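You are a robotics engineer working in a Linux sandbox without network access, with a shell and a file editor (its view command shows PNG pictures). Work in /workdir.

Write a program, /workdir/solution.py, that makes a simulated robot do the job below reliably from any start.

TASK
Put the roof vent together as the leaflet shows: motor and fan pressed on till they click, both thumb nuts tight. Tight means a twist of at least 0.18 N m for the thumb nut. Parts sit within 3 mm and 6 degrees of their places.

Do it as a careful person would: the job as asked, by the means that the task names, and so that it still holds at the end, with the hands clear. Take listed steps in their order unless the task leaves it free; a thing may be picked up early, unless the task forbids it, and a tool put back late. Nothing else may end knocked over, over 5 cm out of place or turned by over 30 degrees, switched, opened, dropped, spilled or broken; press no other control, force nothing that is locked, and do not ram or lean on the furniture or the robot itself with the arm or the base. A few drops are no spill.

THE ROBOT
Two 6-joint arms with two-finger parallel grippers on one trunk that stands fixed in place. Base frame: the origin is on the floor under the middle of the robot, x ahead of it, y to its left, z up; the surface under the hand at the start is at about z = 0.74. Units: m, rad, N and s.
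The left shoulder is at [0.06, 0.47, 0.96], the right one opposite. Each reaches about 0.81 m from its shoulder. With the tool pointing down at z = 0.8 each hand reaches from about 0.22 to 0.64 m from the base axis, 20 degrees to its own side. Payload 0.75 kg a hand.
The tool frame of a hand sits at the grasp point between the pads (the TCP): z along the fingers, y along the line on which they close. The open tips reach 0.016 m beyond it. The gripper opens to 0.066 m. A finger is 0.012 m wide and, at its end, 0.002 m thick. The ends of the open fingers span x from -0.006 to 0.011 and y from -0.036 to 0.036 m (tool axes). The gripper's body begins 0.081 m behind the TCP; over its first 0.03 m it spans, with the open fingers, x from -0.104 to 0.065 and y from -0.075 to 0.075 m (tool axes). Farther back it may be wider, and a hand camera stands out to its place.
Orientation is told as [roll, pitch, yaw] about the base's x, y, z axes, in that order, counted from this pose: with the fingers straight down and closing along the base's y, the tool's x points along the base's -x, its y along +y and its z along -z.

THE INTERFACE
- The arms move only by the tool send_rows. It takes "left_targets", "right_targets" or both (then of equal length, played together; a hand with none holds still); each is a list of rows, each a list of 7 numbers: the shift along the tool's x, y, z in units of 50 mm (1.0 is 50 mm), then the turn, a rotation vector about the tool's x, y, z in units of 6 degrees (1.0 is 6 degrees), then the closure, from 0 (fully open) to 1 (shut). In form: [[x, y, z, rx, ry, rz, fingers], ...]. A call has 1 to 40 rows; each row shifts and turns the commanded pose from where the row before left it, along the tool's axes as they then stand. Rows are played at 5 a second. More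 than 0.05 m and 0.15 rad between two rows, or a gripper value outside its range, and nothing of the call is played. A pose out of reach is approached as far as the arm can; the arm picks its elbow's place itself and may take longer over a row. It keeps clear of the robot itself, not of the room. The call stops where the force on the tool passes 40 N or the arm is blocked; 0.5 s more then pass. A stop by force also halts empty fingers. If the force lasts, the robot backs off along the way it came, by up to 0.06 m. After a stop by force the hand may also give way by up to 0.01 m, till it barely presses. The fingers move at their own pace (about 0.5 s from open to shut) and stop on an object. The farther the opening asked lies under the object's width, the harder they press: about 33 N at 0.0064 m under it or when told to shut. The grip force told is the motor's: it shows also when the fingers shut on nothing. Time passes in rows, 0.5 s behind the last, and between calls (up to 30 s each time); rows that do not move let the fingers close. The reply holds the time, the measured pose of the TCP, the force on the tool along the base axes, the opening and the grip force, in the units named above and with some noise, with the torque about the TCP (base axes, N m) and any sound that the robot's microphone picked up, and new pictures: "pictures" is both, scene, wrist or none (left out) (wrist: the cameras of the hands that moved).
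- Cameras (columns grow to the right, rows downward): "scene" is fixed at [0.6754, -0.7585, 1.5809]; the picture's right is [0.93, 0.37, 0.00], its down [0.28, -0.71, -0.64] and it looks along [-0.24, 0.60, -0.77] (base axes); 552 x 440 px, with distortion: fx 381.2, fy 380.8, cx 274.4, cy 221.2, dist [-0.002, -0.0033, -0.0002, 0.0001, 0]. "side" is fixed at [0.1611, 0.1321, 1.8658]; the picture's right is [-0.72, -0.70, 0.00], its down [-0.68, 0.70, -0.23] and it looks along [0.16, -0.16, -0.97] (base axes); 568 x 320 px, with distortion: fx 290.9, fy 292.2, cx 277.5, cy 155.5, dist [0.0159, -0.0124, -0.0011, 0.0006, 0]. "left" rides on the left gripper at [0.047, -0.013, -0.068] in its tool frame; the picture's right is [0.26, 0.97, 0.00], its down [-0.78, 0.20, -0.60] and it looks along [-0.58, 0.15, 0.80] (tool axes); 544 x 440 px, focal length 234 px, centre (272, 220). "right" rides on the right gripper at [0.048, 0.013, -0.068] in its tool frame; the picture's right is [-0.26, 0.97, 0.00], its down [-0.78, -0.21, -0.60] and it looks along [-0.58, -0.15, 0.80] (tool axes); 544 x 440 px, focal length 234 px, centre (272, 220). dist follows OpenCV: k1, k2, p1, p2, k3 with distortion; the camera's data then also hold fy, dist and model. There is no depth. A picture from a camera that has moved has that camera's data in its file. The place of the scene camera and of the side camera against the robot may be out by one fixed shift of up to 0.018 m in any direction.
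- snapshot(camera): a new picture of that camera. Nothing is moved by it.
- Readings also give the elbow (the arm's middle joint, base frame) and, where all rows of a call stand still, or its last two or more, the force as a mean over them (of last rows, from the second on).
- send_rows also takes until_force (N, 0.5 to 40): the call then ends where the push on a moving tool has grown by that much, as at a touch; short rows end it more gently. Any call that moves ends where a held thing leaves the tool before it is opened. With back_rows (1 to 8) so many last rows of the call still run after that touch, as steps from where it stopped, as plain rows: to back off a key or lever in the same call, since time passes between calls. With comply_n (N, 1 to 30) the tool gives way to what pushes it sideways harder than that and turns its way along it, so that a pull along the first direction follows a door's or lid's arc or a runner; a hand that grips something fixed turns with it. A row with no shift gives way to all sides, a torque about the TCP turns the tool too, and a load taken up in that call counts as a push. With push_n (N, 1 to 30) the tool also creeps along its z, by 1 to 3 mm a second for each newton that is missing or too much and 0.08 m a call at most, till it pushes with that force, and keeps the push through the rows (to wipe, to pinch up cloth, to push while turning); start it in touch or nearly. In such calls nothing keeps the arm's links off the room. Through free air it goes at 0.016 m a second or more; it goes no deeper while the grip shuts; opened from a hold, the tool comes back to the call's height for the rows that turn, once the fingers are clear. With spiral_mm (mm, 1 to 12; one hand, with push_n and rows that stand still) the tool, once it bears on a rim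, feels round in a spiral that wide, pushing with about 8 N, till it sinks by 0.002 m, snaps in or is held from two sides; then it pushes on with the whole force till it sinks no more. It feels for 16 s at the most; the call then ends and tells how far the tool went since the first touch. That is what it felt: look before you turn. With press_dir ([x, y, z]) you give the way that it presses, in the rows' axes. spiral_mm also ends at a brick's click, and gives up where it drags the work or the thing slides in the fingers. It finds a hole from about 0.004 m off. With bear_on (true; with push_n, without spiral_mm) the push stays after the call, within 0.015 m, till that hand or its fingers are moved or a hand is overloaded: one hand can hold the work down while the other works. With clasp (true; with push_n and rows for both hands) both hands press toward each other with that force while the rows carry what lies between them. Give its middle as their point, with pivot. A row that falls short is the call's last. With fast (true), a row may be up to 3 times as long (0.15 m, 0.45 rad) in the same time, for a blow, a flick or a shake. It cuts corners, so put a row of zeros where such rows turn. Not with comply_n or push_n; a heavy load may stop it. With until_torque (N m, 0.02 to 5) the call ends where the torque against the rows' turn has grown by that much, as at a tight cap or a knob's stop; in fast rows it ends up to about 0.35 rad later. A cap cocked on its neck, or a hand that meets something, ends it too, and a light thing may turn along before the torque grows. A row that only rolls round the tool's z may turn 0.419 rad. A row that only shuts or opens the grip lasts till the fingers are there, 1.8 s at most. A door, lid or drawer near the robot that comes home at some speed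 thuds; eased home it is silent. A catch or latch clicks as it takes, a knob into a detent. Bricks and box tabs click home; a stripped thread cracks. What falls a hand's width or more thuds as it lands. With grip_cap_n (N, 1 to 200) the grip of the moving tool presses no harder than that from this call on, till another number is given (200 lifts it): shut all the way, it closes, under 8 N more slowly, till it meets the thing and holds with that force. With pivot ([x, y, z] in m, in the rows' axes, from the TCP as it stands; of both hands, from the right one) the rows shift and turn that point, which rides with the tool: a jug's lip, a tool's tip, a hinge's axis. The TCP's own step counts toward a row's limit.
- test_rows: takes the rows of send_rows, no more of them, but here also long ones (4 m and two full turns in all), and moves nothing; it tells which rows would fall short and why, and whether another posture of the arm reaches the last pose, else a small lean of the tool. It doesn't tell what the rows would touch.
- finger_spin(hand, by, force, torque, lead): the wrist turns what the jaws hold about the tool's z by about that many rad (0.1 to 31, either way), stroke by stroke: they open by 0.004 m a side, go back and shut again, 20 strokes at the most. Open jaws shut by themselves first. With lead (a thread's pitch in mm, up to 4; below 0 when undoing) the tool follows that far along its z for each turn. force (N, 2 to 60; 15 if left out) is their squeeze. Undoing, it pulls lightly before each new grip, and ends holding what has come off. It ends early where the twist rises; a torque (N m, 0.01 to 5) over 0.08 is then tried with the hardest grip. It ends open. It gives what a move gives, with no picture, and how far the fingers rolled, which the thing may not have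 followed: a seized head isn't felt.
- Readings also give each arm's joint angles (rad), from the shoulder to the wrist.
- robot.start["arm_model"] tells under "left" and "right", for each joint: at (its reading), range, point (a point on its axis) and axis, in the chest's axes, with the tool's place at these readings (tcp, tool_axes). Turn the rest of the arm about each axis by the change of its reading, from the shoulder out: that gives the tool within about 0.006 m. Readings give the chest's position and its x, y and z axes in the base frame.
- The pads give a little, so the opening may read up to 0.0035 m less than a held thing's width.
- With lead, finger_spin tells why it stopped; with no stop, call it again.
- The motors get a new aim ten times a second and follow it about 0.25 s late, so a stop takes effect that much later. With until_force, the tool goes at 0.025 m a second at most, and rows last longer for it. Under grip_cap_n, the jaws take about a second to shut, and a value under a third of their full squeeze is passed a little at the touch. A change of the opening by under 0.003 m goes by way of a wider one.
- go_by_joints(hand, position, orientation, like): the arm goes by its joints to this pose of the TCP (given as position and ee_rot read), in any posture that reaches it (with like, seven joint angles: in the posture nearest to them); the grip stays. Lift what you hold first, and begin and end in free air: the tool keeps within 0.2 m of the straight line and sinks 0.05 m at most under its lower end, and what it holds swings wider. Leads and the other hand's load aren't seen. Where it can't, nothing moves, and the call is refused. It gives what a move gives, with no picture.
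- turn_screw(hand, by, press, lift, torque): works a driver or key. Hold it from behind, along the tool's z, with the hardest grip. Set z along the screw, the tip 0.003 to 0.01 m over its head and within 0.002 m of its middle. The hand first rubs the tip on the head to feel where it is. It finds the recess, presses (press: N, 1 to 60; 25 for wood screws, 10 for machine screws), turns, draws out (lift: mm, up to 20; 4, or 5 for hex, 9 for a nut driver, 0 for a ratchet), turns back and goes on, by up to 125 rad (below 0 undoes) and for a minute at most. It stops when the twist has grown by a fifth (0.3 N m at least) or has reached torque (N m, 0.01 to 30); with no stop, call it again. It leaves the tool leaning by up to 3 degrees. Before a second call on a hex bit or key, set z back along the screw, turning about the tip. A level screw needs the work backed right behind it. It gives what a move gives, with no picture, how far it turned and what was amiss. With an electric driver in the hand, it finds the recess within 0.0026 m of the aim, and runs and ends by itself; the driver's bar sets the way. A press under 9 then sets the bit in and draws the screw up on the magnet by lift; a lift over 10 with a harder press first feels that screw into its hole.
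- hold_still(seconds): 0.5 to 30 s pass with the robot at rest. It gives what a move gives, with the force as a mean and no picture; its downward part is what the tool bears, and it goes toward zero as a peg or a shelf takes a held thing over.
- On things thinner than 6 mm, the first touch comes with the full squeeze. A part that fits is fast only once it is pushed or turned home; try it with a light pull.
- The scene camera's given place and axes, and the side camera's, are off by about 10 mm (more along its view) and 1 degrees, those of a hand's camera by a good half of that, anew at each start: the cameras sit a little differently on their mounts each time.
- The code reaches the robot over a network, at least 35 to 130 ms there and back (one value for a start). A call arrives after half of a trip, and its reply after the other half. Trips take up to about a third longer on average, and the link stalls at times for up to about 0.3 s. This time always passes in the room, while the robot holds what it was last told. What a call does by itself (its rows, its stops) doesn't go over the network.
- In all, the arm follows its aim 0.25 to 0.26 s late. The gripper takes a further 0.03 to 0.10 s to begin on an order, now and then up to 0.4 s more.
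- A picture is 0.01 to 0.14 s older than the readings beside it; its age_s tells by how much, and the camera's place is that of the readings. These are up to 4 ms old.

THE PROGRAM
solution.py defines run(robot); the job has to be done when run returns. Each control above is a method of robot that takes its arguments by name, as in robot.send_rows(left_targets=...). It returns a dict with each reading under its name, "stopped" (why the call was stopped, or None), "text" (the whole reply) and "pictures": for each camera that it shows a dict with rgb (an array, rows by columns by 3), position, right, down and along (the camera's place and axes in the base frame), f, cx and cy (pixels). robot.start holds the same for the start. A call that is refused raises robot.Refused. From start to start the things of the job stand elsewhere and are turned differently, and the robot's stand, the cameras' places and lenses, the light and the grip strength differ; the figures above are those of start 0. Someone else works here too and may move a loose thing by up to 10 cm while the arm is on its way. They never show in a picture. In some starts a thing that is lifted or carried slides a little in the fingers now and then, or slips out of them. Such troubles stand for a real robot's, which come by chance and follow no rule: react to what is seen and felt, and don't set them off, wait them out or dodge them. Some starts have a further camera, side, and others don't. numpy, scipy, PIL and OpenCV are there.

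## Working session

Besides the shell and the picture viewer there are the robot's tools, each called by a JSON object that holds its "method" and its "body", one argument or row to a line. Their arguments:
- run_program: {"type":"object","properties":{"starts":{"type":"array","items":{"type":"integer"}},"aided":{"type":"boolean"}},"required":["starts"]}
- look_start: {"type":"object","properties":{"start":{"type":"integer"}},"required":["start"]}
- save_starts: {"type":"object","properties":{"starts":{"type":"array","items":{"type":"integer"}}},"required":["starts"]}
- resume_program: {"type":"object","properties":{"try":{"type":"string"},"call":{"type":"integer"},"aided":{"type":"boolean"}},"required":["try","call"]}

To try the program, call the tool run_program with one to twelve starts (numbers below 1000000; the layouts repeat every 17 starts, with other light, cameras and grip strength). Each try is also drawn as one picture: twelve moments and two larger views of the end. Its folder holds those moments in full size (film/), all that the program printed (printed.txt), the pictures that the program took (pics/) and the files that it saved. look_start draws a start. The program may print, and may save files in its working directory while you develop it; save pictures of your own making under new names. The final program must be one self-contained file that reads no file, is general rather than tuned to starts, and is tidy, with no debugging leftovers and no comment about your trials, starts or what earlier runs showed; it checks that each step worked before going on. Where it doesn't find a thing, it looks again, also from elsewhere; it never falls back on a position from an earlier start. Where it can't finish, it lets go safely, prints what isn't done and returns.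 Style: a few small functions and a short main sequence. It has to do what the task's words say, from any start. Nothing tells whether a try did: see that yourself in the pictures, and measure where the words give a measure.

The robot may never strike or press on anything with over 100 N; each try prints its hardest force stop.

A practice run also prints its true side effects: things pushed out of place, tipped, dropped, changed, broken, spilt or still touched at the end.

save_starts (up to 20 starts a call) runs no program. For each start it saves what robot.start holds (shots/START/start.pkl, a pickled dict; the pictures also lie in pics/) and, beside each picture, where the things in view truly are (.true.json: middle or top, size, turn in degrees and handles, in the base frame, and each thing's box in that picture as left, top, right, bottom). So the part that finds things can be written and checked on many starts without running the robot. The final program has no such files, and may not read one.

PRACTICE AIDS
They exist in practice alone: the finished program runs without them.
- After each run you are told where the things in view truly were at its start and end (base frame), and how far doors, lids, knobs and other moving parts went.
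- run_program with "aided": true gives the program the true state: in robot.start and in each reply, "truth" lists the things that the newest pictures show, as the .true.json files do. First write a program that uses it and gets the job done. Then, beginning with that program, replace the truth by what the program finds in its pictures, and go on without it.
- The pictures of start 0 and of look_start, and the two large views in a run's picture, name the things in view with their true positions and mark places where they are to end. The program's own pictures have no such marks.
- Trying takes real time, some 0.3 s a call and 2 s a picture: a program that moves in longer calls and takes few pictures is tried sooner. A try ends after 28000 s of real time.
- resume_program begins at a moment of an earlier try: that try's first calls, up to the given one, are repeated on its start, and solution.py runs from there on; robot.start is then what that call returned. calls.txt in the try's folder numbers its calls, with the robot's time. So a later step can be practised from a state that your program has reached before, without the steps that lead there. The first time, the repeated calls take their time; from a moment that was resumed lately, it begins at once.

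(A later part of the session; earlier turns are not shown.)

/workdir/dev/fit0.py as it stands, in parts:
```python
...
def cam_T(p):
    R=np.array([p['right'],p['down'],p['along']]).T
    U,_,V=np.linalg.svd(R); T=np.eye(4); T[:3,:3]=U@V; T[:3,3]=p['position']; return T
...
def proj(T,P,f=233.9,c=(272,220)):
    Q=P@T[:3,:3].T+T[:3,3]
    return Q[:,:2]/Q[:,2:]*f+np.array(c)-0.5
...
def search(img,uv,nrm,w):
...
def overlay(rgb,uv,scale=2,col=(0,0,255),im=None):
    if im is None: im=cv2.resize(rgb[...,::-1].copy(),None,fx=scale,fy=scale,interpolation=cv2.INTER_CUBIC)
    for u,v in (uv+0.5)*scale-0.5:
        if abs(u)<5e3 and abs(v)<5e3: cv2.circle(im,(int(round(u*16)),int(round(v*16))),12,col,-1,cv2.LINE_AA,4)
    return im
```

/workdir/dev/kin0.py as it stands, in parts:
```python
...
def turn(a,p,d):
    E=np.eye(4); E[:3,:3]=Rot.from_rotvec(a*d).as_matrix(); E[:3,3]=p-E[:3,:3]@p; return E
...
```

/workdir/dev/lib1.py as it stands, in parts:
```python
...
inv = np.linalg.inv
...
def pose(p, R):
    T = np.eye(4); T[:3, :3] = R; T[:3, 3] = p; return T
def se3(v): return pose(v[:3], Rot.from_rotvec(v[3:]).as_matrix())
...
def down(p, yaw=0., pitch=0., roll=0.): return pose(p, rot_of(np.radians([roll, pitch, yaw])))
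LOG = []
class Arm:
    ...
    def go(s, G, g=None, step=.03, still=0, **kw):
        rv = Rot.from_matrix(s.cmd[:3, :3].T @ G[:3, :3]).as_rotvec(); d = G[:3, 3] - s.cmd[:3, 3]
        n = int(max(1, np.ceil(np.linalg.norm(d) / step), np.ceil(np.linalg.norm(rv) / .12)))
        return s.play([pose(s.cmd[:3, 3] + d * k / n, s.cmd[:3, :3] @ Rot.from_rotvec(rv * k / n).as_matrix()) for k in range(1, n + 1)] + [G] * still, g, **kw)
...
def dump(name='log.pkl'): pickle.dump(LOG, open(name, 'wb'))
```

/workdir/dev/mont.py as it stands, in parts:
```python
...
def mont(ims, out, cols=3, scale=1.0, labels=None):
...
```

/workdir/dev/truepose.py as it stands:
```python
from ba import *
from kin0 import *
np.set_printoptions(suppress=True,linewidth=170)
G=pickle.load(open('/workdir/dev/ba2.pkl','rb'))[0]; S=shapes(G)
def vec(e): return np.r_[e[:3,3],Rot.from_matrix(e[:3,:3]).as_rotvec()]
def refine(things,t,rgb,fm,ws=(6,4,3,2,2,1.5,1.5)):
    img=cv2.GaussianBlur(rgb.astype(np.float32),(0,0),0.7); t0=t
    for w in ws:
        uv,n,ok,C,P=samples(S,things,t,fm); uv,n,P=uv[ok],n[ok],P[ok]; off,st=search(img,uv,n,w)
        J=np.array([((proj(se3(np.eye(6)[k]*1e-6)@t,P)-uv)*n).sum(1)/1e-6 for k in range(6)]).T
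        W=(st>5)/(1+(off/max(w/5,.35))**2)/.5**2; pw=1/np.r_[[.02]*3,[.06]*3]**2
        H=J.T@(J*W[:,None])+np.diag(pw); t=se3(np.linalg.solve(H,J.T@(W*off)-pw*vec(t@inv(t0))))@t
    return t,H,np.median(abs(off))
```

```bash
cd /workdir && cat dev/ba.py && cat dev/k4.py dev/kin0.py && cat dev/mont.py dev/crop.py && python3 -c "
import pickle
G=pickle.load(open('dev/ba2.pkl','rb'))[0]; print({k:round(float(v),2) for k,v in G.items()})
s=pickle.load(open('shots/0/start.pkl','rb')); print(s.keys()); print(s['arm_model']); print(s['text'][:1500])
"
```

```text
from fit0 import *
from mont import mont
import sys
G=dict(Rf=98.5,zf=8.5,Ro=63,Ri=59,zr=36,rp=11.8,zp=36,d=81,rq=9.3,zq=51,rs=3,zs=109, zi=1,
 Rd=105,zd=12,dh=81,rh=4,zh=14,rk=12,zk=50,
 rm=16,zm=30,rm2=17.5,zm2=28.5,rm3=18,zm3=7,rsh=2.5,
 rhub=9.5,zhub=25,
 Rs=57,zsc=3,Rs2=51,rco=16,rci=12.5,
 rsp=9,rspi=3.5,
 rn=13,rni=3,zn=4)
def shapes(G):
    g=type('g',(),G); S={}
    S['vent base']=dict(c=[(0,0,g.Rf,g.zf,120),(0,0,g.Ro,g.zr,100),(0,0,g.Ri,g.zr,100),(0,0,g.Ri,g.zi,60),(0,0,g.rp,g.zp,30)]+[(s*g.d,0,g.rq,g.zq,24) for s in (-1,1)]+[(s*g.d,0,g.rs,g.zs-1,8) for s in (-1,1)],
       w=[(s*g.d,0,g.rq,g.zf+12,g.zq,8) for s in (-1,1)]+[(s*g.d,0,g.rs,g.zq,g.zs,16) for s in (-1,1)],
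       t=[(0,0,g.Ri,g.Ro,0,g.zr),(0,0,-1,g.rp,0,g.zp)]+[t for s in (-1,1) for t in [(s*g.d,0,-1,g.rq,0,g.zq),(s*g.d,0,-1,g.rs,0,g.zs)]])
    S['vent dome']=dict(c=[(0,0,g.Rd,g.zd,120),(0,0,g.Rd,0,120),(g.dh,0,g.rh,g.zh,12),(-g.dh,0,g.rh,g.zh,12),(0,0,g.rk,g.zk,30)],w=[(0,0,g.rk,35,50,6)],t=[(0,0,-1,g.Rd,0,g.zd),(0,0,-1,g.rk,0,g.zk),(0,0,-1,45,0,28)])
    S['fan motor']=dict(c=[(0,0,g.rm,g.zm,30),(0,0,g.rm2,g.zm2,30),(0,0,g.rm3,0,30),(0,0,g.rm3,g.zm3,30),(0,0,g.rsh,40.5,8)],w=[(0,0,g.rsh,g.zm,40,4)],t=[(0,0,-1,g.rm,0,g.zm),(0,0,-1,g.rm2,0,g.zm2),(0,0,-1,g.rm3,0,g.zm3),(0,0,-1,g.rsh,0,40.5)])
    S['fan']=dict(c=[(0,0,g.rhub,g.zhub,40)],w=[(0,0,g.rhub,15,25,5)],t=[(0,0,-1,g.rhub,0,g.zhub)])
    S['fly screen']=dict(c=[(0,0,g.Rs,g.zsc,80),(0,0,g.rco,18,30),(0,0,g.rci,18,30)],w=[(0,0,g.rco,4,18,4)],t=[(0,0,-1,g.rco,0,18)])
    S['spacer']=dict(c=[(0,0,g.rsp,40,24),(0,0,g.rspi,40,12),(0,0,g.rsp,0,24)],w=[(0,0,g.rsp,0,40,10)],t=[(0,0,-1,g.rsp,0,40)])
    S['thumb nut']=dict(c=[(0,0,g.rn,15,40),(0,0,g.rni,15,12),(0,0,g.rn,g.zn,40)],w=[],t=[(0,0,-1,g.rn,g.zn,15)])
    return S
def outline(s,C):
    parts=[circle(c[0]/1e3,c[1]/1e3,c[2]/1e3,c[3]/1e3,c[4]) for c in s['c']]+[sides(*(np.array(w[:5])/1e3),C,w[5]) for w in s['w']]
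    return np.vstack([p[0] for p in parts]),np.vstack([p[1] for p in parts])
def world(S,things,C,vis=False):
    Ps,Ds=[],[]
    for t in things:
        if t['name'] not in S: continue
        M=planar(*t['centre'][:2],np.radians(t['yaw'])); P,D=outline(S[t['name']],(inv(M)@np.r_[C,1])[:3])
        Ps.append(P@M[:3,:3].T+M[:3,3]); Ds.append(D@M[:3,:3].T)
    P,D=np.vstack(Ps),np.vstack(Ds)
    if not vis: return P
    tb=[]
    for t in things:
        if t['name'] not in S: continue
        M=planar(*t['centre'][:2],np.radians(t['yaw']))
        for x in np.array(S[t['name']]['t'])/1e3: tb.append((*(M@[x[0],x[1],0,1])[:2],x[2],x[3],x[4]+.74,x[5]+.74))
    return P,D,~hidden(P,C,tb,1e-4)
def samples(S,things,t,fm):
    C=inv(t)[:3,3]; P,D,ok=world(S,things,C,True); uv=proj(t,P); tg=proj(t,P+D*1e-4)-uv; n=np.c_[-tg[:,1],tg[:,0]]/np.linalg.norm(tg,axis=1)[:,None]
    ok&=(uv>6).all(1)&(uv<[538,434]).all(1)&((P@t[2,:3]+t[2,3])>0.02); ok[ok]=~fm[uv[ok,1].astype(int),uv[ok,0].astype(int)]
    return uv,n,ok,C,P
def coarse(S,things,t,rgb,fm,span=(.05,.05,.05,.012,.012,.012),iters=6,seed=0):
    img=cv2.GaussianBlur(rgb.astype(np.float32),(0,0),1.0); rng=np.random.default_rng(seed)
    gx,gy=cv2.Sobel(img,-1,1,0)/8,cv2.Sobel(img,-1,0,1)/8
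    maps=[np.minimum(np.linalg.norm(gx*np.cos(a)+gy*np.sin(a),axis=2),12)*~fm for a in np.arange(8)*np.pi/8]
    maps=np.array(maps); maps=maps-0.8*maps[(np.arange(8)+4)%8]
    uv,n,ok,C,P=samples(S,things,t,fm*False); P=P[ok]; k=np.round(np.arctan2(n[ok,1],n[ok,0])/np.pi*8).astype(int)%8
    best=np.zeros(6); sd=np.array(span)[[3,4,5,0,1,2]]
    for sig,num in [(5,3000),(3,2000),(2,1500),(1.5,1000),(1,1000),(.7,500)]:
        m=np.array([cv2.GaussianBlur(cv2.dilate(x,np.ones((int(sig)|1,)*2)),(0,0),sig) for x in maps]); cand=np.vstack([best,best+rng.normal(size=(num,6))*sd*.6]); sc=[]
        for v in cand:
            q=np.round(proj(se3(v)@t,P)).astype(int); i=(q>=0).all(1)&(q<[544,440]).all(1); sc.append(m[k[i],q[i,1],q[i,0]].sum())
        best=cand[np.argmax(sc)]; sd=sd*.55
    return se3(best)@t
if __name__=='__main__':
    L=pickle.load(open('../runs/003_start12/log.pkl','rb')); things=L[0]['r']['truth']
    V=[(l['side'],l['r']['pictures'][l['side']],l['r']) for l in L[2:] if l['side'] in l['r']['pictures']]
    FM={s:finger_mask([p['rgb'] for a,p,_ in V if a==s]) for s in ('left','right')}
    S=shapes(G); T=[coarse(S,things,inv(cam_T(p)),p['rgb'],FM[s]) for s,p,_ in V]
    ims=[]
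    for (s,p,_),t in zip(V,T):
        uv,n,ok,C,P=samples(S,things,t,FM[s]); ims.append(overlay(p['rgb'],uv[ok],.6))
    mont(ims,'../view/m.png',6,labels=range(len(ims))); pickle.dump(T,open('ba_T.pkl','wb'))
from truepose import *
def err(x,d):
    E=se3(x[18:24]); q=d['q']
    for j in range(6): E=E@turn(d['A'][j],d['P'][j],x[j]+x[12+j]*d['tau'][j]+x[24+j]*(q[j]-QM[j])+x[30+j]*np.tanh(d['tau'][j]/.05))
    return vec(d['t']@E@d['C']@se3(x[6:12]))
z=[1e-7]*6
for run in ['007_start7','007_start2','007_start9']:
  for side,D in pickle.load(open(f'poses_{run}.pkl','rb')).items():
    D=[d for d in D if d['m']<.33]; QM=np.mean([d['q'] for d in D],0)
    for d in D: d['W']=np.linalg.cholesky(inv(inv(d['H']/9)+np.diag([1e-4**2]*3+[5e-4**2]*3))).T
    o=[.05]*6+[.006]*3+[.01]*3
    for name,sd in [('off',o+z*4),('sag',o+[.02]*6+z*3),('base',o+z+[.01]*6+z*2),('gain',o+z*2+[.02]*6+z),('play',o+z*3+[.02]*6)]:
        s=least_squares(lambda x:np.concatenate([d['W']@err(x,d) for d in D]+[x/sd]),np.zeros(36),loss='soft_l1',x_scale=sd)
        e=np.array([err(s.x,d) for d in D]); ex={'off':np.r_[np.degrees(s.x[:6]),s.x[6:9]*1e3,np.degrees(s.x[9:12])],'sag':np.degrees(s.x[12:18]),'base':s.x[18:24]*1e3,'gain':s.x[24:30]*100,'play':np.degrees(s.x[30:])}[name]
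        print(run,side,len(D),name,round(s.cost),'rms mm %.2f deg %.2f'%(np.sqrt((e[:,:3]**2).sum(1).mean())*1e3,np.degrees(np.sqrt((e[:,3:]**2).sum(1).mean()))),ex.round(2))
from fit0 import *
J6=[0,1,3,4,5,6]
def chain(model,q,chest=np.array([0,0,.96])):
    T=np.eye(4); T[:3,3]=chest; A,P=[],[]
    for j in J6:
        a=np.array(model['axis'][j]); a/=np.linalg.norm(a); p=np.array(model['point'][j])
        A.append(T[:3,:3]@a); P.append(T[:3,:3]@p+T[:3,3])
        E=np.eye(4); E[:3,:3]=Rot.from_rotvec(a*(q[j]-model['at'][j])).as_matrix(); E[:3,3]=p-E[:3,:3]@p; T=T@E
    M=np.eye(4); M[:3,:3]=np.array(model['tool_axes']).T; M[:3,3]=model['tcp']
    return np.array(A),np.array(P),T@M
def turn(a,p,d):
    E=np.eye(4); E[:3,:3]=Rot.from_rotvec(a*d).as_matrix(); E[:3,3]=p-E[:3,:3]@p; return E
def torques(A,P,T):
    coms=[(1,(P[1]+P[2])/2,.8),(2,P[2]*.5+P[3]*.5,.32),(3,(P[3]+P[4])/2,.41),(4,(P[4]+P[5])/2,.12),(5,T[:3,3]-.12*T[:3,2],.6)]
    return np.array([sum(A[j]@np.cross(c-P[j],[0,0,-9.81*m]) for k,c,m in coms if k>=j) for j in range(6)])
import sys, cv2, numpy as np
def mont(ims, out, cols=3, scale=1.0, labels=None):
    ims=[cv2.imread(i) if isinstance(i,str) else i for i in ims]
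    if scale!=1: ims=[cv2.resize(i,None,fx=scale,fy=scale,interpolation=cv2.INTER_AREA if scale<1 else cv2.INTER_CUBIC) for i in ims]
    H=max(i.shape[0] for i in ims); W=max(i.shape[1] for i in ims)
    cs=[]
    for k,i in enumerate(ims):
        c=np.zeros((H,W,3),np.uint8); c[:i.shape[0],:i.shape[1]]=i
        if labels: cv2.putText(c,str(labels[k]),(4,16),0,0.5,(0,255,255),1)
        cs.append(c)
    while len(cs)%cols: cs.append(np.zeros((H,W,3),np.uint8))
    cv2.imwrite(out,np.vstack([np.hstack(cs[i:i+cols]) for i in range(0,len(cs),cols)]))
if __name__=='__main__':
    out,cols,scale=sys.argv[1],int(sys.argv[2]),float(sys.argv[3]); f=sys.argv[4:]
    mont(f,out,cols,scale,[x.split('/')[-1][:-4] for x in f])
import cv2, numpy as np
from mont import mont
def crop(f,cx,cy,h,size=400,gamma=1.0):
    im=cv2.imread(f) if isinstance(f,str) else f
    c=cv2.getRectSubPix(im,(2*h,2*h),(cx,cy)); c=cv2.resize(c,(size,size),interpolation=cv2.INTER_CUBIC)
    return (255*(c/255.)**gamma).astype(np.uint8)
{'Rf': 100.02, 'zf': 6.78, 'Ro': 63.91, 'Ri': 59.75, 'zr': 35.08, 'rp': 12.01, 'zp': 34.45, 'd': 81.97, 'rq': 9.47, 'zq': 49.79, 'rs': 2.96, 'zs': 109.0, 'zi': 3.54, 'Rd': 105.9, 'zd': 11.97, 'dh': 81.92, 'rh': 3.62, 'zh': 14.93, 'rk': 13.65, 'zk': 49.0, 'rm': 15.99, 'zm': 29.86, 'rm2': 17.73, 'zm2': 27.19, 'rm3': 17.67, 'zm3': 7.02, 'rsh': 2.39, 'rhub': 10.18, 'zhub': 25.48, 'Rs': 57.13, 'zsc': 3.87, 'Rs2': 51.0, 'rco': 16.69, 'rci': 12.33, 'rsp': 9.25, 'rspi': 4.02, 'rn': 13.31, 'rni': 2.91, 'zn': 4.98}
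dict_keys(['stopped', 'text', 'time_s', 'left_position', 'left_ee_rot', 'left_force', 'left_ft_torque', 'left_grip_width', 'left_finger_force', 'left_joint angles', 'left_elbow', 'right_position', 'right_ee_rot', 'right_force', 'right_ft_torque', 'right_grip_width', 'right_finger_force', 'right_joint angles', 'right_elbow', 'chest position', 'chest axes', 'pictures', 'arm_model'])
{'left': {'at': [0.94632, 0.48468, 0.0, 1.09589, 0.00175, 1.58389, 0.93951], 'range': [[-3.05433, 3.05433], [-1.81514, 1.22173], [0.0, 0.0], [0.03491, 3.10669], [-3.05433, 3.05433], [-1.8326, 2.19911], [-3.05433, 3.05433]], 'point': [[0.06, 0.47, -0.0481], [0.06, 0.47, 0.0], [0.06, 0.47, 0.0], [0.1725, 0.3138, 0.2377], [0.2895, 0.1516, 0.2357], [0.3479, 0.0705, 0.2347], [0.3464, 0.0723, 0.13]], 'axis': [[0.0, 0.0, -1.0], [0.8113, 0.5847, 0.0], [0.0, 0.0, 0.0], [0.8113, 0.5847, 0.0], [-0.5846, 0.8112, 0.0099], [0.8113, 0.5847, -0.0017], [0.0148, -0.0177, 0.9997]], 'slides': [False, False, False, False, False, False, False], 'tcp': [0.345, 0.074, 0.035], 'tool_axes': [[-0.9999, 0.0059, 0.0141], [0.0062, 0.9998, 0.0176], [-0.014, 0.0177, -0.9997]]}, 'right': {'at': [0.48799, -0.09128, 0.0, 1.53973, -0.0007, 1.71304, 0.48381], 'range': [[-3.05433, 3.05433], [-1.81514, 1.22173], [0.0, 0.0], [0.03491, 3.10669], [-3.05433, 3.05433], [-1.8326, 2.19911], [-3.05433, 3.05433]], 'point': [[0.06, -0.47, -0.048], [0.06, -0.47, 0.0], [0.06, -0.47, 0.0], [0.0882, -0.455, 0.3042], [0.2636, -0.362, 0.3286], [0.3512, -0.3154, 0.3408], [0.3494, -0.3165, 0.2361]], 'axis': [[0.0, 0.0, 1.0], [-0.4688, 0.8833, 0.0], [0.0, 0.0, 0.0], [-0.4688, 0.8833, 0.0], [0.8767, 0.4653, 0.1221], [-0.4687, 0.8833, -0.0007], [-0.0173, -0.0099, -0.9998]], 'slides': [False, False, False, False, False, False, False], 'tcp': [0.3479, -0.3174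, 0.1411], 'tool_axes': [[-0.9999, -0.0032, 0.0165], [-0.0033, 0.9999, -0.0099], [-0.0165, -0.0099, -0.9998]]}}
time_s: 0.0
left_position: [0.345, 0.0739, 0.9952]
left_ee_rot: [0.018, 0.014, -0.005]
left_force: [-0.2, 0.5, 0.4]
left_ft_torque: [0.01, -0.03, 0.02]
left_grip_width: 0.066
left_finger_force: 0.0
left_joint angles: [0.946, 0.485, 0.0, 1.096, 0.002, 1.585, 0.939]
left_elbow: [0.1728, 0.314, 1.1979]
right_position: [0.3479, -0.3176, 1.101]
right_ee_rot: [-0.011, 0.016, 0.003]
right_force: [-0.7, 0.5, 1.1]
right_ft_torque: [0.0, 0.01, 0.04]
right_grip_width: 0.066
right_finger_force: 0.1
right_joint angles: [0.489, -0.091, 0.0, 1.539, 0.0, 1.714, 0.483]
right_elbow: [0.0881, -0.455, 1.2637]
chest position: [0.0001, -0.0, 0.9599]
chest axes: [[1.0, 0.0, 0.0], [0.0, 1.0, 0.0], [0.0, 0.0, 1.0]]
```

View /workdir/start0/pics/000_scene.png

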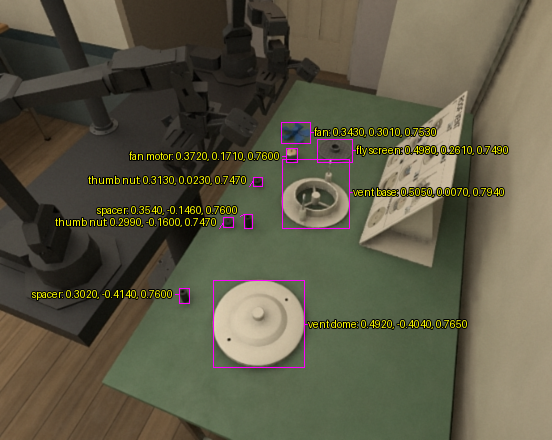

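```bash
cd /workdir/dev && cat plot.py | head -40; python3 -c "
import pickle,cv2,numpy as np
from mont import mont
L=pickle.load(open('../runs/007_start7/log.pkl','rb'))
P=[(l['r']['right_grip_width'],l['r']['pictures']['right']) for l in L if 'right' in l['r']['pictures']][-6:]
print([p[0] for p in P], P[0][1].keys(), P[0][1]['position'], P[0][1]['right'])
print(L[0]['r']['truth'][0])
g=lambda im:(255*(im[...,::-1]/255.)**.55).astype(np.uint8)
mont([g(P[i][1]['rgb']) for i in (0,3)],'../view/m.png',2,1.4)
"
```

```text
import cv2, numpy as np
COL=[(0,0,220),(200,0,0),(0,140,0),(0,140,220),(160,0,160),(100,100,100)]
def plot(series,w=420,h=240,title=''):
    im=np.full((h,w,3),255,np.uint8); xs=np.concatenate([s[0] for s in series]); ys=np.concatenate([s[1] for s in series])
    x0,x1,y0,y1=xs.min(),xs.max(),ys.min(),ys.max()
    f=lambda x,y:(int(40+(x-x0)/(x1-x0+1e-12)*(w-50)),int(h-15-(y-y0)/(y1-y0+1e-12)*(h-35)))
    for y in np.linspace(y0,y1,5): cv2.line(im,f(x0,y),f(x1,y),(220,220,220)); cv2.putText(im,'%.1f'%y,(0,f(x0,y)[1]+4),0,.35,(0,0,0))
    for k,(x,y) in enumerate(series):
        p=[f(a,b) for a,b in zip(x,y)]; cv2.polylines(im,[np.array(p)],False,COL[k%6],1,cv2.LINE_AA)
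        for q in p: cv2.circle(im,q,1,COL[k%6],-1)
    cv2.putText(im,title+'  x:%.1f..%.1f'%(x0,x1),(45,12),0,.4,(0,0,0)); return im
[0.0659, 0.0529, 0.04, 0.0259, 0.013, 0.0] dict_keys(['position', 'right', 'down', 'along', 'f', 'cx', 'cy', 'age_s', 'rgb']) [ 0.3323 -0.2423  0.8825] [ 0.247   0.9689 -0.0159]
{'name': 'vent base', 'centre': [0.412, -0.005, 0.794], 'size': [0.198, 0.198, 0.109], 'yaw': 93.0, 'tilt': 0, 'foot_top_z': [0.74, 0.849]}
```

View /workdir/view/m.png

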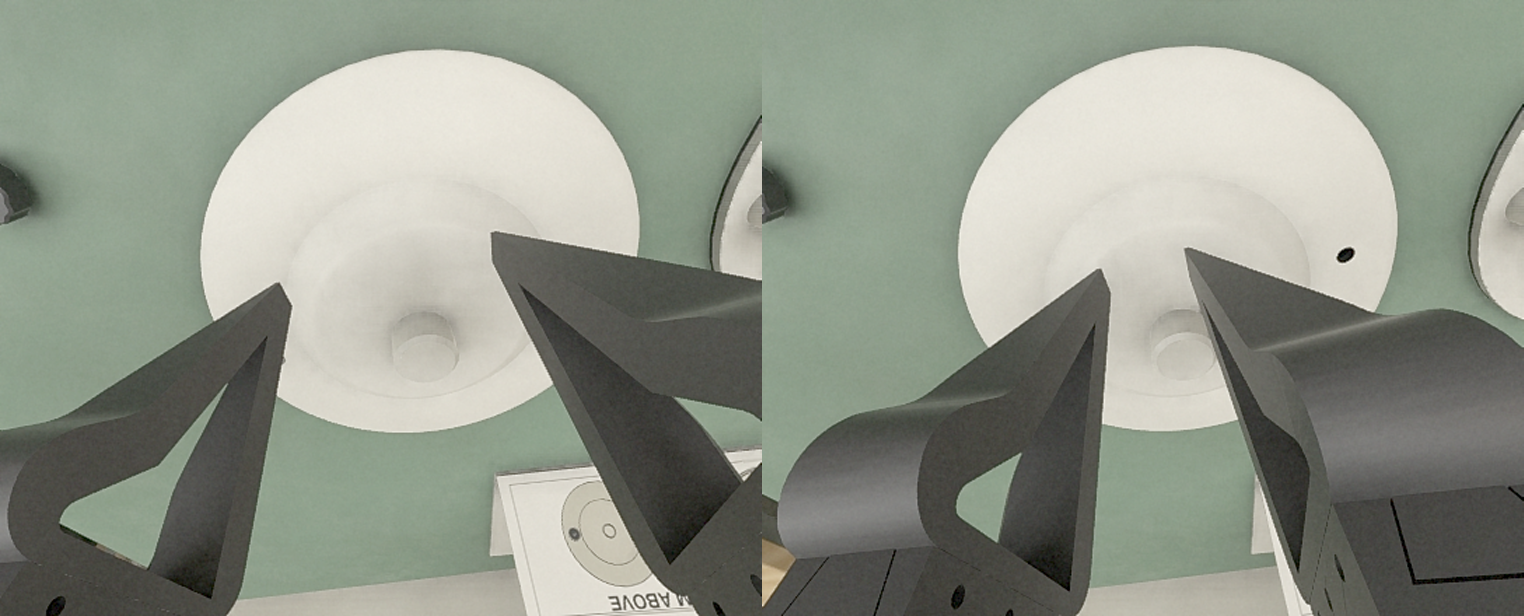

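```bash
cd /workdir/dev && cat > fing.py <<'EOF'
from truepose import *
from mont import mont
R0=np.diag([-1.,1,-1])
def tool(r,s):
    T=np.eye(4); T[:3,:3]=Rot.from_euler('xyz',r[s+'_ee_rot']).as_matrix()@R0; T[:3,3]=r[s+'_position']; return T
cams=[]
for run in ['007_start7','007_start2','007_start9']:
    L=pickle.load(open(f'../runs/{run}/log.pkl','rb'))
    for s in ('left','right'):
        P=[(l['r'][s+'_grip_width'],l['r']['pictures'][s],l['r']) for l in L if s in l['r']['pictures']]
        C0=np.mean([inv(tool(r,s))@cam_T(p) for w,p,r in P],0); U,_,V=np.linalg.svd(C0[:3,:3]); C0[:3,:3]=U@V
        sel=[p for p in P if .005<p[0]<.06]+[p for p in P if p[0]>.06][-3:]
        D=[d for d in pickle.load(open(f'poses_{run}.pkl','rb'))[s] if d['m']<.33]
        for d in D: d['W']=np.linalg.cholesky(inv(inv(d['H']/9)+np.diag([1e-4**2]*3+[5e-4**2]*3))).T
        def err(x,d):
            E=se3(x[12:18])
            for j in range(6): E=E@turn(d['A'][j],d['P'][j],x[j])
            return vec(d['t']@E@d['C']@se3(x[6:12]))
        sd=np.array([.05]*6+[.006]*3+[.01]*3+[.01]*6)
        x=least_squares(lambda x:np.concatenate([d['W']@err(x,d) for d in D]+[x/sd]),np.zeros(18),loss='soft_l1',x_scale=sd).x
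        cams.append(dict(run=run,s=s,C0=C0,pics=[(w,cv2.GaussianBlur(p['rgb'].astype(np.float32),(0,0),.7),p['rgb']) for w,p,r in sel],m=x[6:12],Ck=C0@se3(x[6:12])))
        print(run,s,(C0[:3,3]*1e3).round(2),[round(p[0]*1e3) for p in sel],(x[6:9]*1e3).round(1),np.degrees(x[9:12]).round(2))
pickle.dump(cams,open('cams.pkl','wb'))
EOF
python3 fing.py
cat > fing2.py <<'EOF'
from truepose import *
from mont import mont
cams=pickle.load(open('cams.pkl','rb'))
# xa xb t yi | xo yo (z=-10) | xf (z=-40) | xn (z=-10)
g=np.array([8.5,-3.5,1.5,0, 12,11,-12,12.])
def edges(g,w,C):
    xa,xb,t,yi,xo,yo,xf,xn=g; E=[]
    for s in(-1,1):
        f=lambda x,y,z:np.array([x,s*(w*500+yi+y),z])/1e3
        inner=s*C[1]<w/2-.004
        E+=[(f(xa,t,16),f(xo,yo,-10),14)]
        if inner: E+=[(f(xb,0,16),f(xf,0,-40),24)]
        if s*C[1]<w/2-.012: E+=[(f(xa,0,16),f(xb,0,16),5)]
    P=np.vstack([a+(b-a)*np.linspace(.12,.88 if n<8 else 1,n)[:,None] for a,b,n in E]); D=np.vstack([np.tile((b-a)/np.linalg.norm(b-a),(n,1)) for a,b,n in E])
    return P,D
def pts(g,C,w,Cv):
    P,D=edges(g,w,Cv); t=inv(C); uv=proj(t,P); tg=proj(t,P+D*1e-4)-uv
    return uv,np.c_[-tg[:,1],tg[:,0]]/np.linalg.norm(tg,axis=1)[:,None]
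M=np.zeros((len(cams),6))
for it,wd in enumerate([25,20,15,10,8,6,4,3,3,2,2]):
    obs=[]
    for i,c in enumerate(cams):
        for w,img,_ in c['pics']:
            if w<.02: continue
            uv,n=pts(g,se3(M[i])@c['Ck'],w,c['Ck'][:3,3]); off,st=search(np.minimum(img,90),uv,n,wd); obs.append((i,w,uv+n*off[:,None],n,st>6))
    def res(x):
        Mx=x[8:].reshape(-1,6)
        r=[(((pts(x[:8],se3(Mx[i])@cams[i]['Ck'],w,cams[i]['Ck'][:3,3])[0]-q)*n).sum(1))[ok]/max(.4,wd/8) for i,w,q,n,ok in obs]
        return np.concatenate(r+[(Mx/[.0005,.0005,.005,.004,.004,.02]).ravel()])
    s=least_squares(res,np.r_[g,M.ravel()],loss='cauchy',x_scale=np.r_[[1]*8,[1e-3]*M.size],max_nfev=8); g=s.x[:8]; M=s.x[8:].reshape(-1,6)
    print(wd,g.round(2),np.median(abs(s.fun))*max(.4,wd/8))
print((M*[1e3,1e3,1e3,57.3,57.3,57.3]).round(2))
ims=[]
for i in (0,1):
    c=cams[i]
    for w,img,rgb in c['pics'][:3]:
        ims.append(overlay(rgb,pts(g,se3(M[i])@c['Ck'],w,c['Ck'][:3,3])[0],1.5)[200:560,150:650])
mont(ims,'../view/m.png',3)
EOF
python3 fing2.py
```

```text
007_start7 left [ 48.16 -11.8  -67.65] [46, 26, 66, 66, 66] [ 0.1 -5.   0.2] [-0.31  0.11  0.18]
007_start7 right [ 47.24  12.69 -67.54] [53, 40, 26, 13, 66, 66, 66] [-1.6 -2.7 -7.9] [-0.47  0.01 -0.09]
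007_start2 left [ 48.12 -13.1  -67.62] [46, 26, 66, 66, 66] [-4.2  2.7 -4.3] [ 0.11 -0.07  0.09]
007_start2 right [ 47.57  12.88 -67.65] [53, 40, 26, 13, 66, 66, 66] [0.9 3.3 7.9] [ 0.25 -0.15 -0.16]
007_start9 left [ 48.11 -13.15 -67.68] [46, 26, 66, 66, 66] [-0.8  3.1 -2. ] [-0.04 -0.52 -0.06]
007_start9 right [ 47.55  12.86 -67.59] [53, 40, 26, 13, 66, 66, 66] [0.9 1.4 5.9] [-0.15  0.38  0.5 ]
25 [  8.32  -3.35  -0.4    1.44  13.99   9.94 -13.26  12.  ] 0.7263613969052204
20 [   6.11   -5.83   -2.64    2.99   12.51    5.52  -14.71 2255.84] 0.3565920672992253
15 [     6.45     -5.27     -2.51      2.6      12.76      6.39    -14.26 -18062.31] 0.3504517587380811
10 [      6.41      -5.22      -2.27       2.6       12.77       6.42     -14.3  -216749.71] 0.36575952175238463
8 [       6.4        -5.18       -2.11        2.59       12.77        6.47      -14.3  -5635492.97] 0.35705687776628225
6 [       6.43       -5.1        -1.99        2.56       12.8         6.53      -14.33 90167887.52] 0.3479376974455328
4 [ 6.47000000e+00 -4.97000000e+00 -1.76000000e+00  2.49000000e+00  1.28400000e+01  6.65000000e+00 -1.42900000e+01 -1.11808181e+10] 0.33752384592240914
3 [ 6.56000000e+00 -4.83000000e+00 -1.70000000e+00  2.41000000e+00  1.28900000e+01  6.79000000e+00 -1.42000000e+01 -6.70849083e+10] 0.31955859199631337
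3 [ 6.58000000e+00 -4.78000000e+00 -1.62000000e+00  2.38000000e+00  1.29200000e+01  6.81000000e+00 -1.41600000e+01 -1.47586798e+12] 0.31560635890229083
2 [ 6.59000000e+00 -4.75000000e+00 -1.56000000e+00  2.35000000e+00  1.29500000e+01  6.82000000e+00 -1.41300000e+01  5.16553794e+12] 0.30519500648945486
2 [ 6.5900000e+00 -4.7400000e+00 -1.5600000e+00  2.3500000e+00  1.2940000e+01  6.8200000e+00 -1.4130000e+01 -4.5198457e+12] 0.30356802524875626
[[-0.66 -0.75 -6.4   1.67  0.29  0.44]
 [ 0.72 -0.31 -5.81 -1.62  0.92 -0.46]
 [-0.14  0.54 -6.51  2.21  0.04  0.81]
 [ 0.26 -0.31 -6.4  -1.5  -0.62  0.27]
 [-0.39  0.68 -6.66  1.74 -0.09  0.6 ]
 [ 0.21 -0.6  -5.87 -1.6  -0.35 -0.41]]
```

View /workdir/view/m.png

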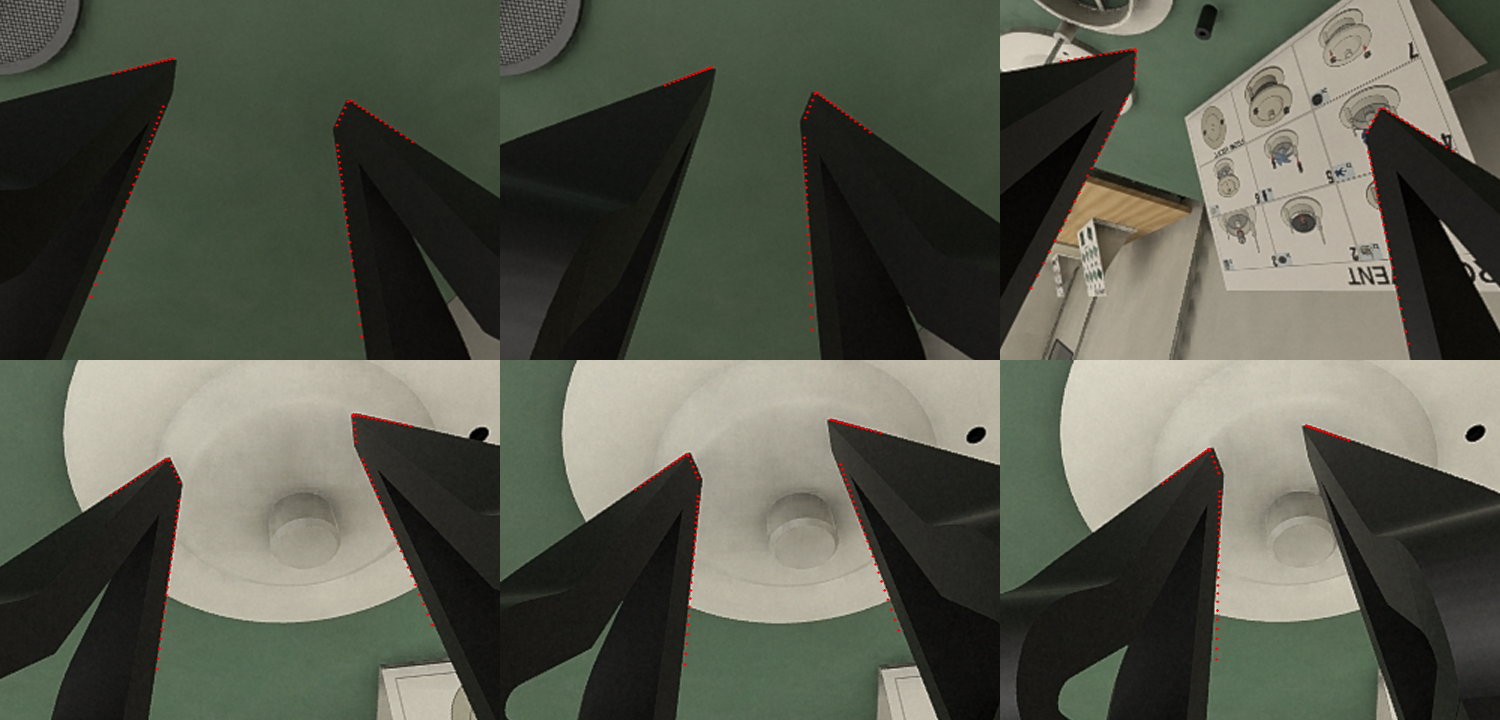

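```bash
cd /workdir/dev && cat > fing2.py <<'EOF'
from truepose import *
from mont import mont
cams=pickle.load(open('cams.pkl','rb'))
# xa xb t yi | xo yo (z=-10) | xf yf (z=-30) | zt | scale
g0=np.array([6.,-6,1,0, 12,9,-13,2,16,1]); g=g0.copy(); N=len(g)
def edges(g,w,C):
    xa,xb,t,yi,xo,yo,xf,yf,zt,k=g; E=[]
    for s in(-1,1):
        f=lambda x,y,z:np.array([x,s*(w*500*k+yi+y),z])/1e3
        inner=s*C[1]<w/2-.008
        E+=[(f(xa,t,zt),f(xo,yo,-10),14)]
        if inner: E+=[(f(xb,0,zt),f(xf,yf,-30),24)]
        if s*C[1]<w/2-.012: E+=[(f(xa,0,zt),f(xb,0,zt),5)]
    P=np.vstack([a+(b-a)*np.linspace(.12,.88 if n<8 else 1,n)[:,None] for a,b,n in E]); D=np.vstack([np.tile((b-a)/np.linalg.norm(b-a),(n,1)) for a,b,n in E])
    return P,D
def pts(g,C,w,Cv):
    P,D=edges(g,w,Cv); t=inv(C); uv=proj(t,P); tg=proj(t,P+D*1e-4)-uv
    return uv,np.c_[-tg[:,1],tg[:,0]]/np.linalg.norm(tg,axis=1)[:,None]
M=np.zeros((len(cams),6))
for it,wd in enumerate([25,20,15,10,8,6,4,3,3,2,2]):
    obs=[]
    for i,c in enumerate(cams):
        for w,img,_ in c['pics']:
            if w<.02: continue
            uv,n=pts(g,se3(M[i])@c['Ck'],w,c['Ck'][:3,3]); off,st=search(np.minimum(img,90),uv,n,wd); obs.append((i,w,uv+n*off[:,None],n,st>6))
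    def res(x):
        Mx=x[N:].reshape(-1,6)
        r=[(((pts(x[:N],se3(Mx[i])@cams[i]['Ck'],w,cams[i]['Ck'][:3,3])[0]-q)*n).sum(1))[ok]/max(.4,wd/8) for i,w,q,n,ok in obs]
        return np.concatenate(r)
    def full(x):
        r=res(x); return np.r_[np.sign(r)*np.sqrt(np.log1p(r*r)),(x[N:].reshape(-1,6)/[.0003,.0003,.002,.002,.002,.01]).ravel(),(x[:N]-g0)/([5]*9+[.1])]
    s=least_squares(full,np.r_[g,M.ravel()],x_scale=np.r_[[1]*9,.02,[1e-3]*M.size],max_nfev=8); g=s.x[:N]; M=s.x[N:].reshape(-1,6)
    if wd<4: print(wd,g.round(2),np.median(abs(res(s.x)))*max(.4,wd/8))
print((M*[1e3,1e3,1e3,57.3,57.3,57.3]).round(2))
ims=[]
for i in (0,1):
    c=cams[i]
    for w,img,rgb in c['pics'][:3]:
        ims.append(overlay(rgb,pts(g,se3(M[i])@c['Ck'],w,c['Ck'][:3,3])[0],1.5)[200:560,150:650])
mont(ims,'../view/m.png',3)
EOF
python3 fing2.py
```

```text
3 [  8.01  -1.74   1.83   0.1   13.5   13.57 -18.5    4.5   16.89   1.01] 0.2238690160065473
3 [  8.02  -1.74   1.83   0.1   13.5   13.57 -18.5    4.5   16.89   1.01] 0.22051996157894227
2 [  8.01  -1.74   1.83   0.1   13.5   13.57 -18.5    4.5   16.88   1.01] 0.21967361325330093
2 [  8.02  -1.74   1.83   0.1   13.5   13.57 -18.49   4.5   16.88   1.01] 0.2202872399706986
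[[-0.49 -1.   -0.46 -0.03  0.03 -0.11]
 [ 0.72 -0.09  0.57  0.06 -0.06  0.14]
 [-0.22  0.25 -0.13  0.01  0.05  0.06]
 [ 0.24 -0.08 -0.55  0.02 -0.01  0.69]
 [-0.44  0.42 -0.46  0.02  0.09  0.02]
 [ 0.18 -0.42  0.16 -0.03 -0.12  0.05]]
```

```bash
cd /workdir
cat > dev/e7.py <<'EOF'
def run(robot):
    A = {s: Arm(robot, s) for s in ('left', 'right')}
    LOG.append(dict(side=None, r=robot.start))
    park = lambda a, sg: a.go(down([.25, sg * .42, 1.02]), step=.045)
    park(A['right'], -1)
    for s, sg in (('left', 1), ('right', -1)):
        a = A[s]
        for x, y, d, dy, tilt in [(.49, .04, .40, 0, 20), (.49, .04, .28, 50, 10), (.49, .04, .28, -30, 15), (.30, .13, .36, 20, 0), (.48, .16, .36, 20, 10), (.64, .12, .36, 20, 25), (.64, .42, .36, 0, 20), (.48, .44, .36, 0, 5), (.30, .44, .36, 0, -15)]:
            p = np.array([x, sg * y, .74]); az = np.arctan2(p[1] - sg * .47, p[0] - .06)
            R = Rot.from_euler('z', az).as_matrix() @ Rot.from_euler('y', -np.radians(tilt)).as_matrix() @ Rot.from_euler('z', np.radians(sg * dy)).as_matrix() @ R0
            ray = np.array([-.25, -sg * -.07, .965])
            a.go(pose(p - R @ (np.array([.047, -sg * .013, -.068]) + d * ray), R), step=.045, still=2, pictures='wrist')
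        park(a, sg)
    dump()
EOF
cat dev/lib1.py dev/e7.py > solution.py
```

```text
(no output)
```

{"method": "run_program", "body": {
  "starts": [0,2,3,5,6,8,11,14],
  "aided": true
}}

```text
start 0: the program ran to its end; ended at 45 s after 21 calls; force stops 0; side effects: none; picture: runs/008_start0/film.png
truly, at the start (base frame, m): vent base middle [0.505, 0.007, 0.794], turned -100.0 degrees; fly screen middle [0.498, 0.261, 0.749], turned 87.0 degrees; vent dome middle [0.492, -0.404, 0.765], turned -122.0 degrees; spacer middle [0.354, -0.146, 0.76], turned -21.0 degrees; spacer middle [0.302, -0.414, 0.76], turned -37.0 degrees; fan motor middle [0.372, 0.171, 0.76], turned -45.0 degrees; fan middle [0.343, 0.301, 0.753], turned 92.0 degrees; thumb nut middle [0.313, 0.023, 0.747], turned -31.0 degrees; thumb nut middle [0.299, -0.16, 0.747], turned 30.0 degrees
truly, at the end (base frame, m): vent base middle [0.505, 0.007, 0.794], turned -100.0 degrees; fly screen middle [0.498, 0.261, 0.749], turned 87.0 degrees; vent dome middle [0.492, -0.404, 0.765], turned -122.0 degrees; spacer middle [0.354, -0.146, 0.76], turned -21.0 degrees; spacer middle [0.302, -0.414, 0.76], turned -37.0 degrees; fan motor middle [0.372, 0.171, 0.76], turned -45.0 degrees; fan middle [0.343, 0.301, 0.753], turned 92.0 degrees; thumb nut middle [0.313, 0.023, 0.747], turned -31.0 degrees; thumb nut middle [0.299, -0.16, 0.747], turned 30.0 degrees

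start 2: the program ran to its end; ended at 43 s after 21 calls; force stops 0; side effects: none; picture: runs/008_start2/film.png
truly, at the start (base frame, m): vent base middle [0.474, 0.087, 0.794], turned 84.0 degrees; fly screen middle [0.496, 0.324, 0.749], turned -87.0 degrees; vent dome middle [0.544, -0.27, 0.765], turned 6.0 degrees; spacer middle [0.635, -0.077, 0.76], turned 35.0 degrees; spacer middle [0.339, -0.252, 0.76], turned -79.0 degrees; fan motor middle [0.273, 0.093, 0.76], turned -155.0 degrees; fan middle [0.345, 0.409, 0.753], turned -160.0 degrees; thumb nut middle [0.508, -0.069, 0.747], turned 5.0 degrees; thumb nut middle [0.343, -0.09, 0.747], turned 164.0 degrees
truly, at the end (base frame, m): vent base middle [0.474, 0.087, 0.794], turned 84.0 degrees; fly screen middle [0.496, 0.324, 0.749], turned -87.0 degrees; vent dome middle [0.544, -0.27, 0.765], turned 6.0 degrees; spacer middle [0.635, -0.077, 0.76], turned 35.0 degrees; spacer middle [0.339, -0.252, 0.76], turned -79.0 degrees; fan motor middle [0.273, 0.093, 0.76], turned -155.0 degrees; fan middle [0.345, 0.409, 0.753], turned -160.0 degrees; thumb nut middle [0.508, -0.069, 0.747], turned 5.0 degrees; thumb nut middle [0.343, -0.09, 0.747], turned 164.0 degrees

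start 3: the program ran to its end; ended at 43 s after 21 calls; force stops 0; side effects: none; picture: runs/008_start3/film.png
truly, at the start (base frame, m): vent base middle [0.452, -0.05, 0.794], turned -89.0 degrees; fly screen middle [0.529, 0.163, 0.749], turned -9.0 degrees; vent dome middle [0.526, -0.394, 0.765], turned -170.0 degrees; spacer middle [0.319, -0.26, 0.76], turned -171.0 degrees; spacer middle [0.301, 0.022, 0.76], turned 159.0 degrees; fan motor middle [0.342, 0.152, 0.76], turned 167.0 degrees; fan middle [0.357, 0.299, 0.753], turned -111.0 degrees; thumb nut middle [0.298, -0.128, 0.747], turned -164.0 degrees; thumb nut middle [0.55, -0.198, 0.747], turned -124.0 degrees
truly, at the end (base frame, m): vent base middle [0.452, -0.05, 0.794], turned -89.0 degrees; fly screen middle [0.529, 0.163, 0.749], turned -9.0 degrees; vent dome middle [0.526, -0.394, 0.765], turned -170.0 degrees; spacer middle [0.319, -0.26, 0.76], turned -171.0 degrees; spacer middle [0.301, 0.022, 0.76], turned 159.0 degrees; fan motor middle [0.342, 0.152, 0.76], turned 167.0 degrees; fan middle [0.357, 0.299, 0.753], turned -111.0 degrees; thumb nut middle [0.298, -0.128, 0.747], turned -164.0 degrees; thumb nut middle [0.55, -0.198, 0.747], turned -124.0 degrees

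start 5: the program ran to its end; ended at 43 s after 21 calls; force stops 0; side effects: none; picture: runs/008_start5/film.png
truly, at the start (base frame, m): vent base middle [0.519, -0.019, 0.794], turned -165.0 degrees; fly screen middle [0.438, 0.193, 0.749], turned -88.0 degrees; vent dome middle [0.457, -0.359, 0.765], turned 1.0 degrees; spacer middle [0.296, 0.159, 0.76], turned 115.0 degrees; spacer middle [0.287, -0.288, 0.76], turned -175.0 degrees; fan motor middle [0.337, 0.033, 0.76], turned 142.0 degrees; fan middle [0.384, 0.355, 0.753], turned 59.0 degrees; thumb nut middle [0.356, -0.093, 0.747], turned -136.0 degrees; thumb nut middle [0.315, -0.146, 0.747], turned -150.0 degrees
truly, at the end (base frame, m): vent base middle [0.519, -0.019, 0.794], turned -165.0 degrees; fly screen middle [0.438, 0.193, 0.749], turned -88.0 degrees; vent dome middle [0.457, -0.359, 0.765], turned 1.0 degrees; spacer middle [0.296, 0.159, 0.76], turned 115.0 degrees; spacer middle [0.287, -0.288, 0.76], turned -175.0 degrees; fan motor middle [0.337, 0.033, 0.76], turned 142.0 degrees; fan middle [0.384, 0.355, 0.753], turned 59.0 degrees; thumb nut middle [0.356, -0.093, 0.747], turned -136.0 degrees; thumb nut middle [0.315, -0.146, 0.747], turned -150.0 degrees

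start 6: the program ran to its end; ended at 46 s after 21 calls; force stops 0; side effects: none; picture: runs/008_start6/film.png
truly, at the start (base frame, m): vent base middle [0.475, 0.1, 0.794], turned -90.0 degrees; fly screen middle [0.489, 0.329, 0.749], turned -62.0 degrees; vent dome middle [0.484, -0.282, 0.765], turned -175.0 degrees; spacer middle [0.541, -0.047, 0.76], turned 18.0 degrees; spacer middle [0.584, -0.063, 0.76], turned -126.0 degrees; fan motor middle [0.287, 0.388, 0.76], turned 124.0 degrees; fan middle [0.486, 0.519, 0.753], turned 36.0 degrees; thumb nut middle [0.298, 0.067, 0.747], turned -110.0 degrees; thumb nut middle [0.347, 0.082, 0.747], turned -179.0 degrees
truly, at the end (base frame, m): vent base middle [0.475, 0.1, 0.794], turned -90.0 degrees; fly screen middle [0.489, 0.329, 0.749], turned -62.0 degrees; vent dome middle [0.484, -0.282, 0.765], turned -175.0 degrees; spacer middle [0.541, -0.047, 0.76], turned 18.0 degrees; spacer middle [0.584, -0.063, 0.76], turned -126.0 degrees; fan motor middle [0.287, 0.388, 0.76], turned 124.0 degrees; fan middle [0.486, 0.519, 0.753], turned 36.0 degrees; thumb nut middle [0.298, 0.067, 0.747], turned -110.0 degrees; thumb nut middle [0.347, 0.082, 0.747], turned -179.0 degrees

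start 8: the program ran to its end; ended at 43 s after 21 calls; force stops 0; side effects: none; picture: runs/008_start8/film.png
truly, at the start (base frame, m): vent base middle [0.549, -0.025, 0.794], turned 174.0 degrees; fly screen middle [0.599, 0.168, 0.749], turned -102.0 degrees; vent dome middle [0.495, -0.469, 0.765], turned -79.0 degrees; spacer middle [0.318, 0.081, 0.76], turned -71.0 degrees; spacer middle [0.297, 0.138, 0.76], turned 93.0 degrees; fan motor middle [0.372, 0.13, 0.76], turned 157.0 degrees; fan middle [0.418, 0.247, 0.753], turned 30.0 degrees; thumb nut middle [0.428, -0.177, 0.747], turned 36.0 degrees; thumb nut middle [0.44, -0.3, 0.747], turned 62.0 degrees
truly, at the end (base frame, m): vent base middle [0.549, -0.025, 0.794], turned 174.0 degrees; fly screen middle [0.599, 0.168, 0.749], turned -102.0 degrees; vent dome middle [0.495, -0.469, 0.765], turned -79.0 degrees; spacer middle [0.318, 0.081, 0.76], turned -71.0 degrees; spacer middle [0.297, 0.138, 0.76], turned 93.0 degrees; fan motor middle [0.372, 0.13, 0.76], turned 157.0 degrees; fan middle [0.418, 0.247, 0.753], turned 30.0 degrees; thumb nut middle [0.428, -0.177, 0.747], turned 36.0 degrees; thumb nut middle [0.44, -0.3, 0.747], turned 62.0 degrees

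start 11: the program ran to its end; ended at 44 s after 21 calls; force stops 0; side effects: none; picture: runs/008_start11/film.png
truly, at the start (base frame, m): vent base middle [0.575, 0.073, 0.794], turned 12.0 degrees; fly screen middle [0.657, 0.318, 0.749], turned 57.0 degrees; vent dome middle [0.562, -0.258, 0.765], turned 112.0 degrees; spacer middle [0.304, -0.288, 0.76], turned 74.0 degrees; spacer middle [0.375, -0.047, 0.76], turned 119.0 degrees; fan motor middle [0.387, 0.039, 0.76], turned 59.0 degrees; fan middle [0.375, 0.263, 0.753], turned -97.0 degrees; thumb nut middle [0.421, -0.493, 0.747], turned -23.0 degrees; thumb nut middle [0.44, -0.082, 0.747], turned 142.0 degrees
truly, at the end (base frame, m): vent base middle [0.575, 0.073, 0.794], turned 12.0 degrees; fly screen middle [0.657, 0.318, 0.749], turned 57.0 degrees; vent dome middle [0.562, -0.258, 0.765], turned 112.0 degrees; spacer middle [0.304, -0.288, 0.76], turned 74.0 degrees; spacer middle [0.375, -0.047, 0.76], turned 119.0 degrees; fan motor middle [0.387, 0.039, 0.76], turned 59.0 degrees; fan middle [0.375, 0.263, 0.753], turned -97.0 degrees; thumb nut middle [0.421, -0.493, 0.747], turned -23.0 degrees; thumb nut middle [0.44, -0.082, 0.747], turned 142.0 degrees

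start 14: the program ran to its end; ended at 45 s after 21 calls; force stops 0; side effects: none; picture: runs/008_start14/film.png
truly, at the start (base frame, m): vent base middle [0.474, 0.048, 0.794], turned -93.0 degrees; fly screen middle [0.484, 0.297, 0.749], turned -110.0 degrees; vent dome middle [0.465, -0.242, 0.765], turned -80.0 degrees; spacer middle [0.405, 0.196, 0.76], turned -86.0 degrees; spacer middle [0.316, -0.26, 0.76], turned 153.0 degrees; fan motor middle [0.291, -0.101, 0.76], turned 55.0 degrees; fan middle [0.361, 0.457, 0.753], turned 22.0 degrees; thumb nut middle [0.225, 0.1, 0.747], turned 134.0 degrees; thumb nut middle [0.333, -0.01, 0.747], turned 80.0 degrees
truly, at the end (base frame, m): vent base middle [0.474, 0.048, 0.794], turned -93.0 degrees; fly screen middle [0.484, 0.297, 0.749], turned -110.0 degrees; vent dome middle [0.465, -0.242, 0.765], turned -80.0 degrees; spacer middle [0.405, 0.196, 0.76], turned -86.0 degrees; spacer middle [0.316, -0.26, 0.76], turned 153.0 degrees; fan motor middle [0.291, -0.101, 0.76], turned 55.0 degrees; fan middle [0.361, 0.457, 0.753], turned 22.0 degrees; thumb nut middle [0.225, 0.1, 0.747], turned 134.0 degrees; thumb nut middle [0.333, -0.01, 0.747], turned 80.0 degrees
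```

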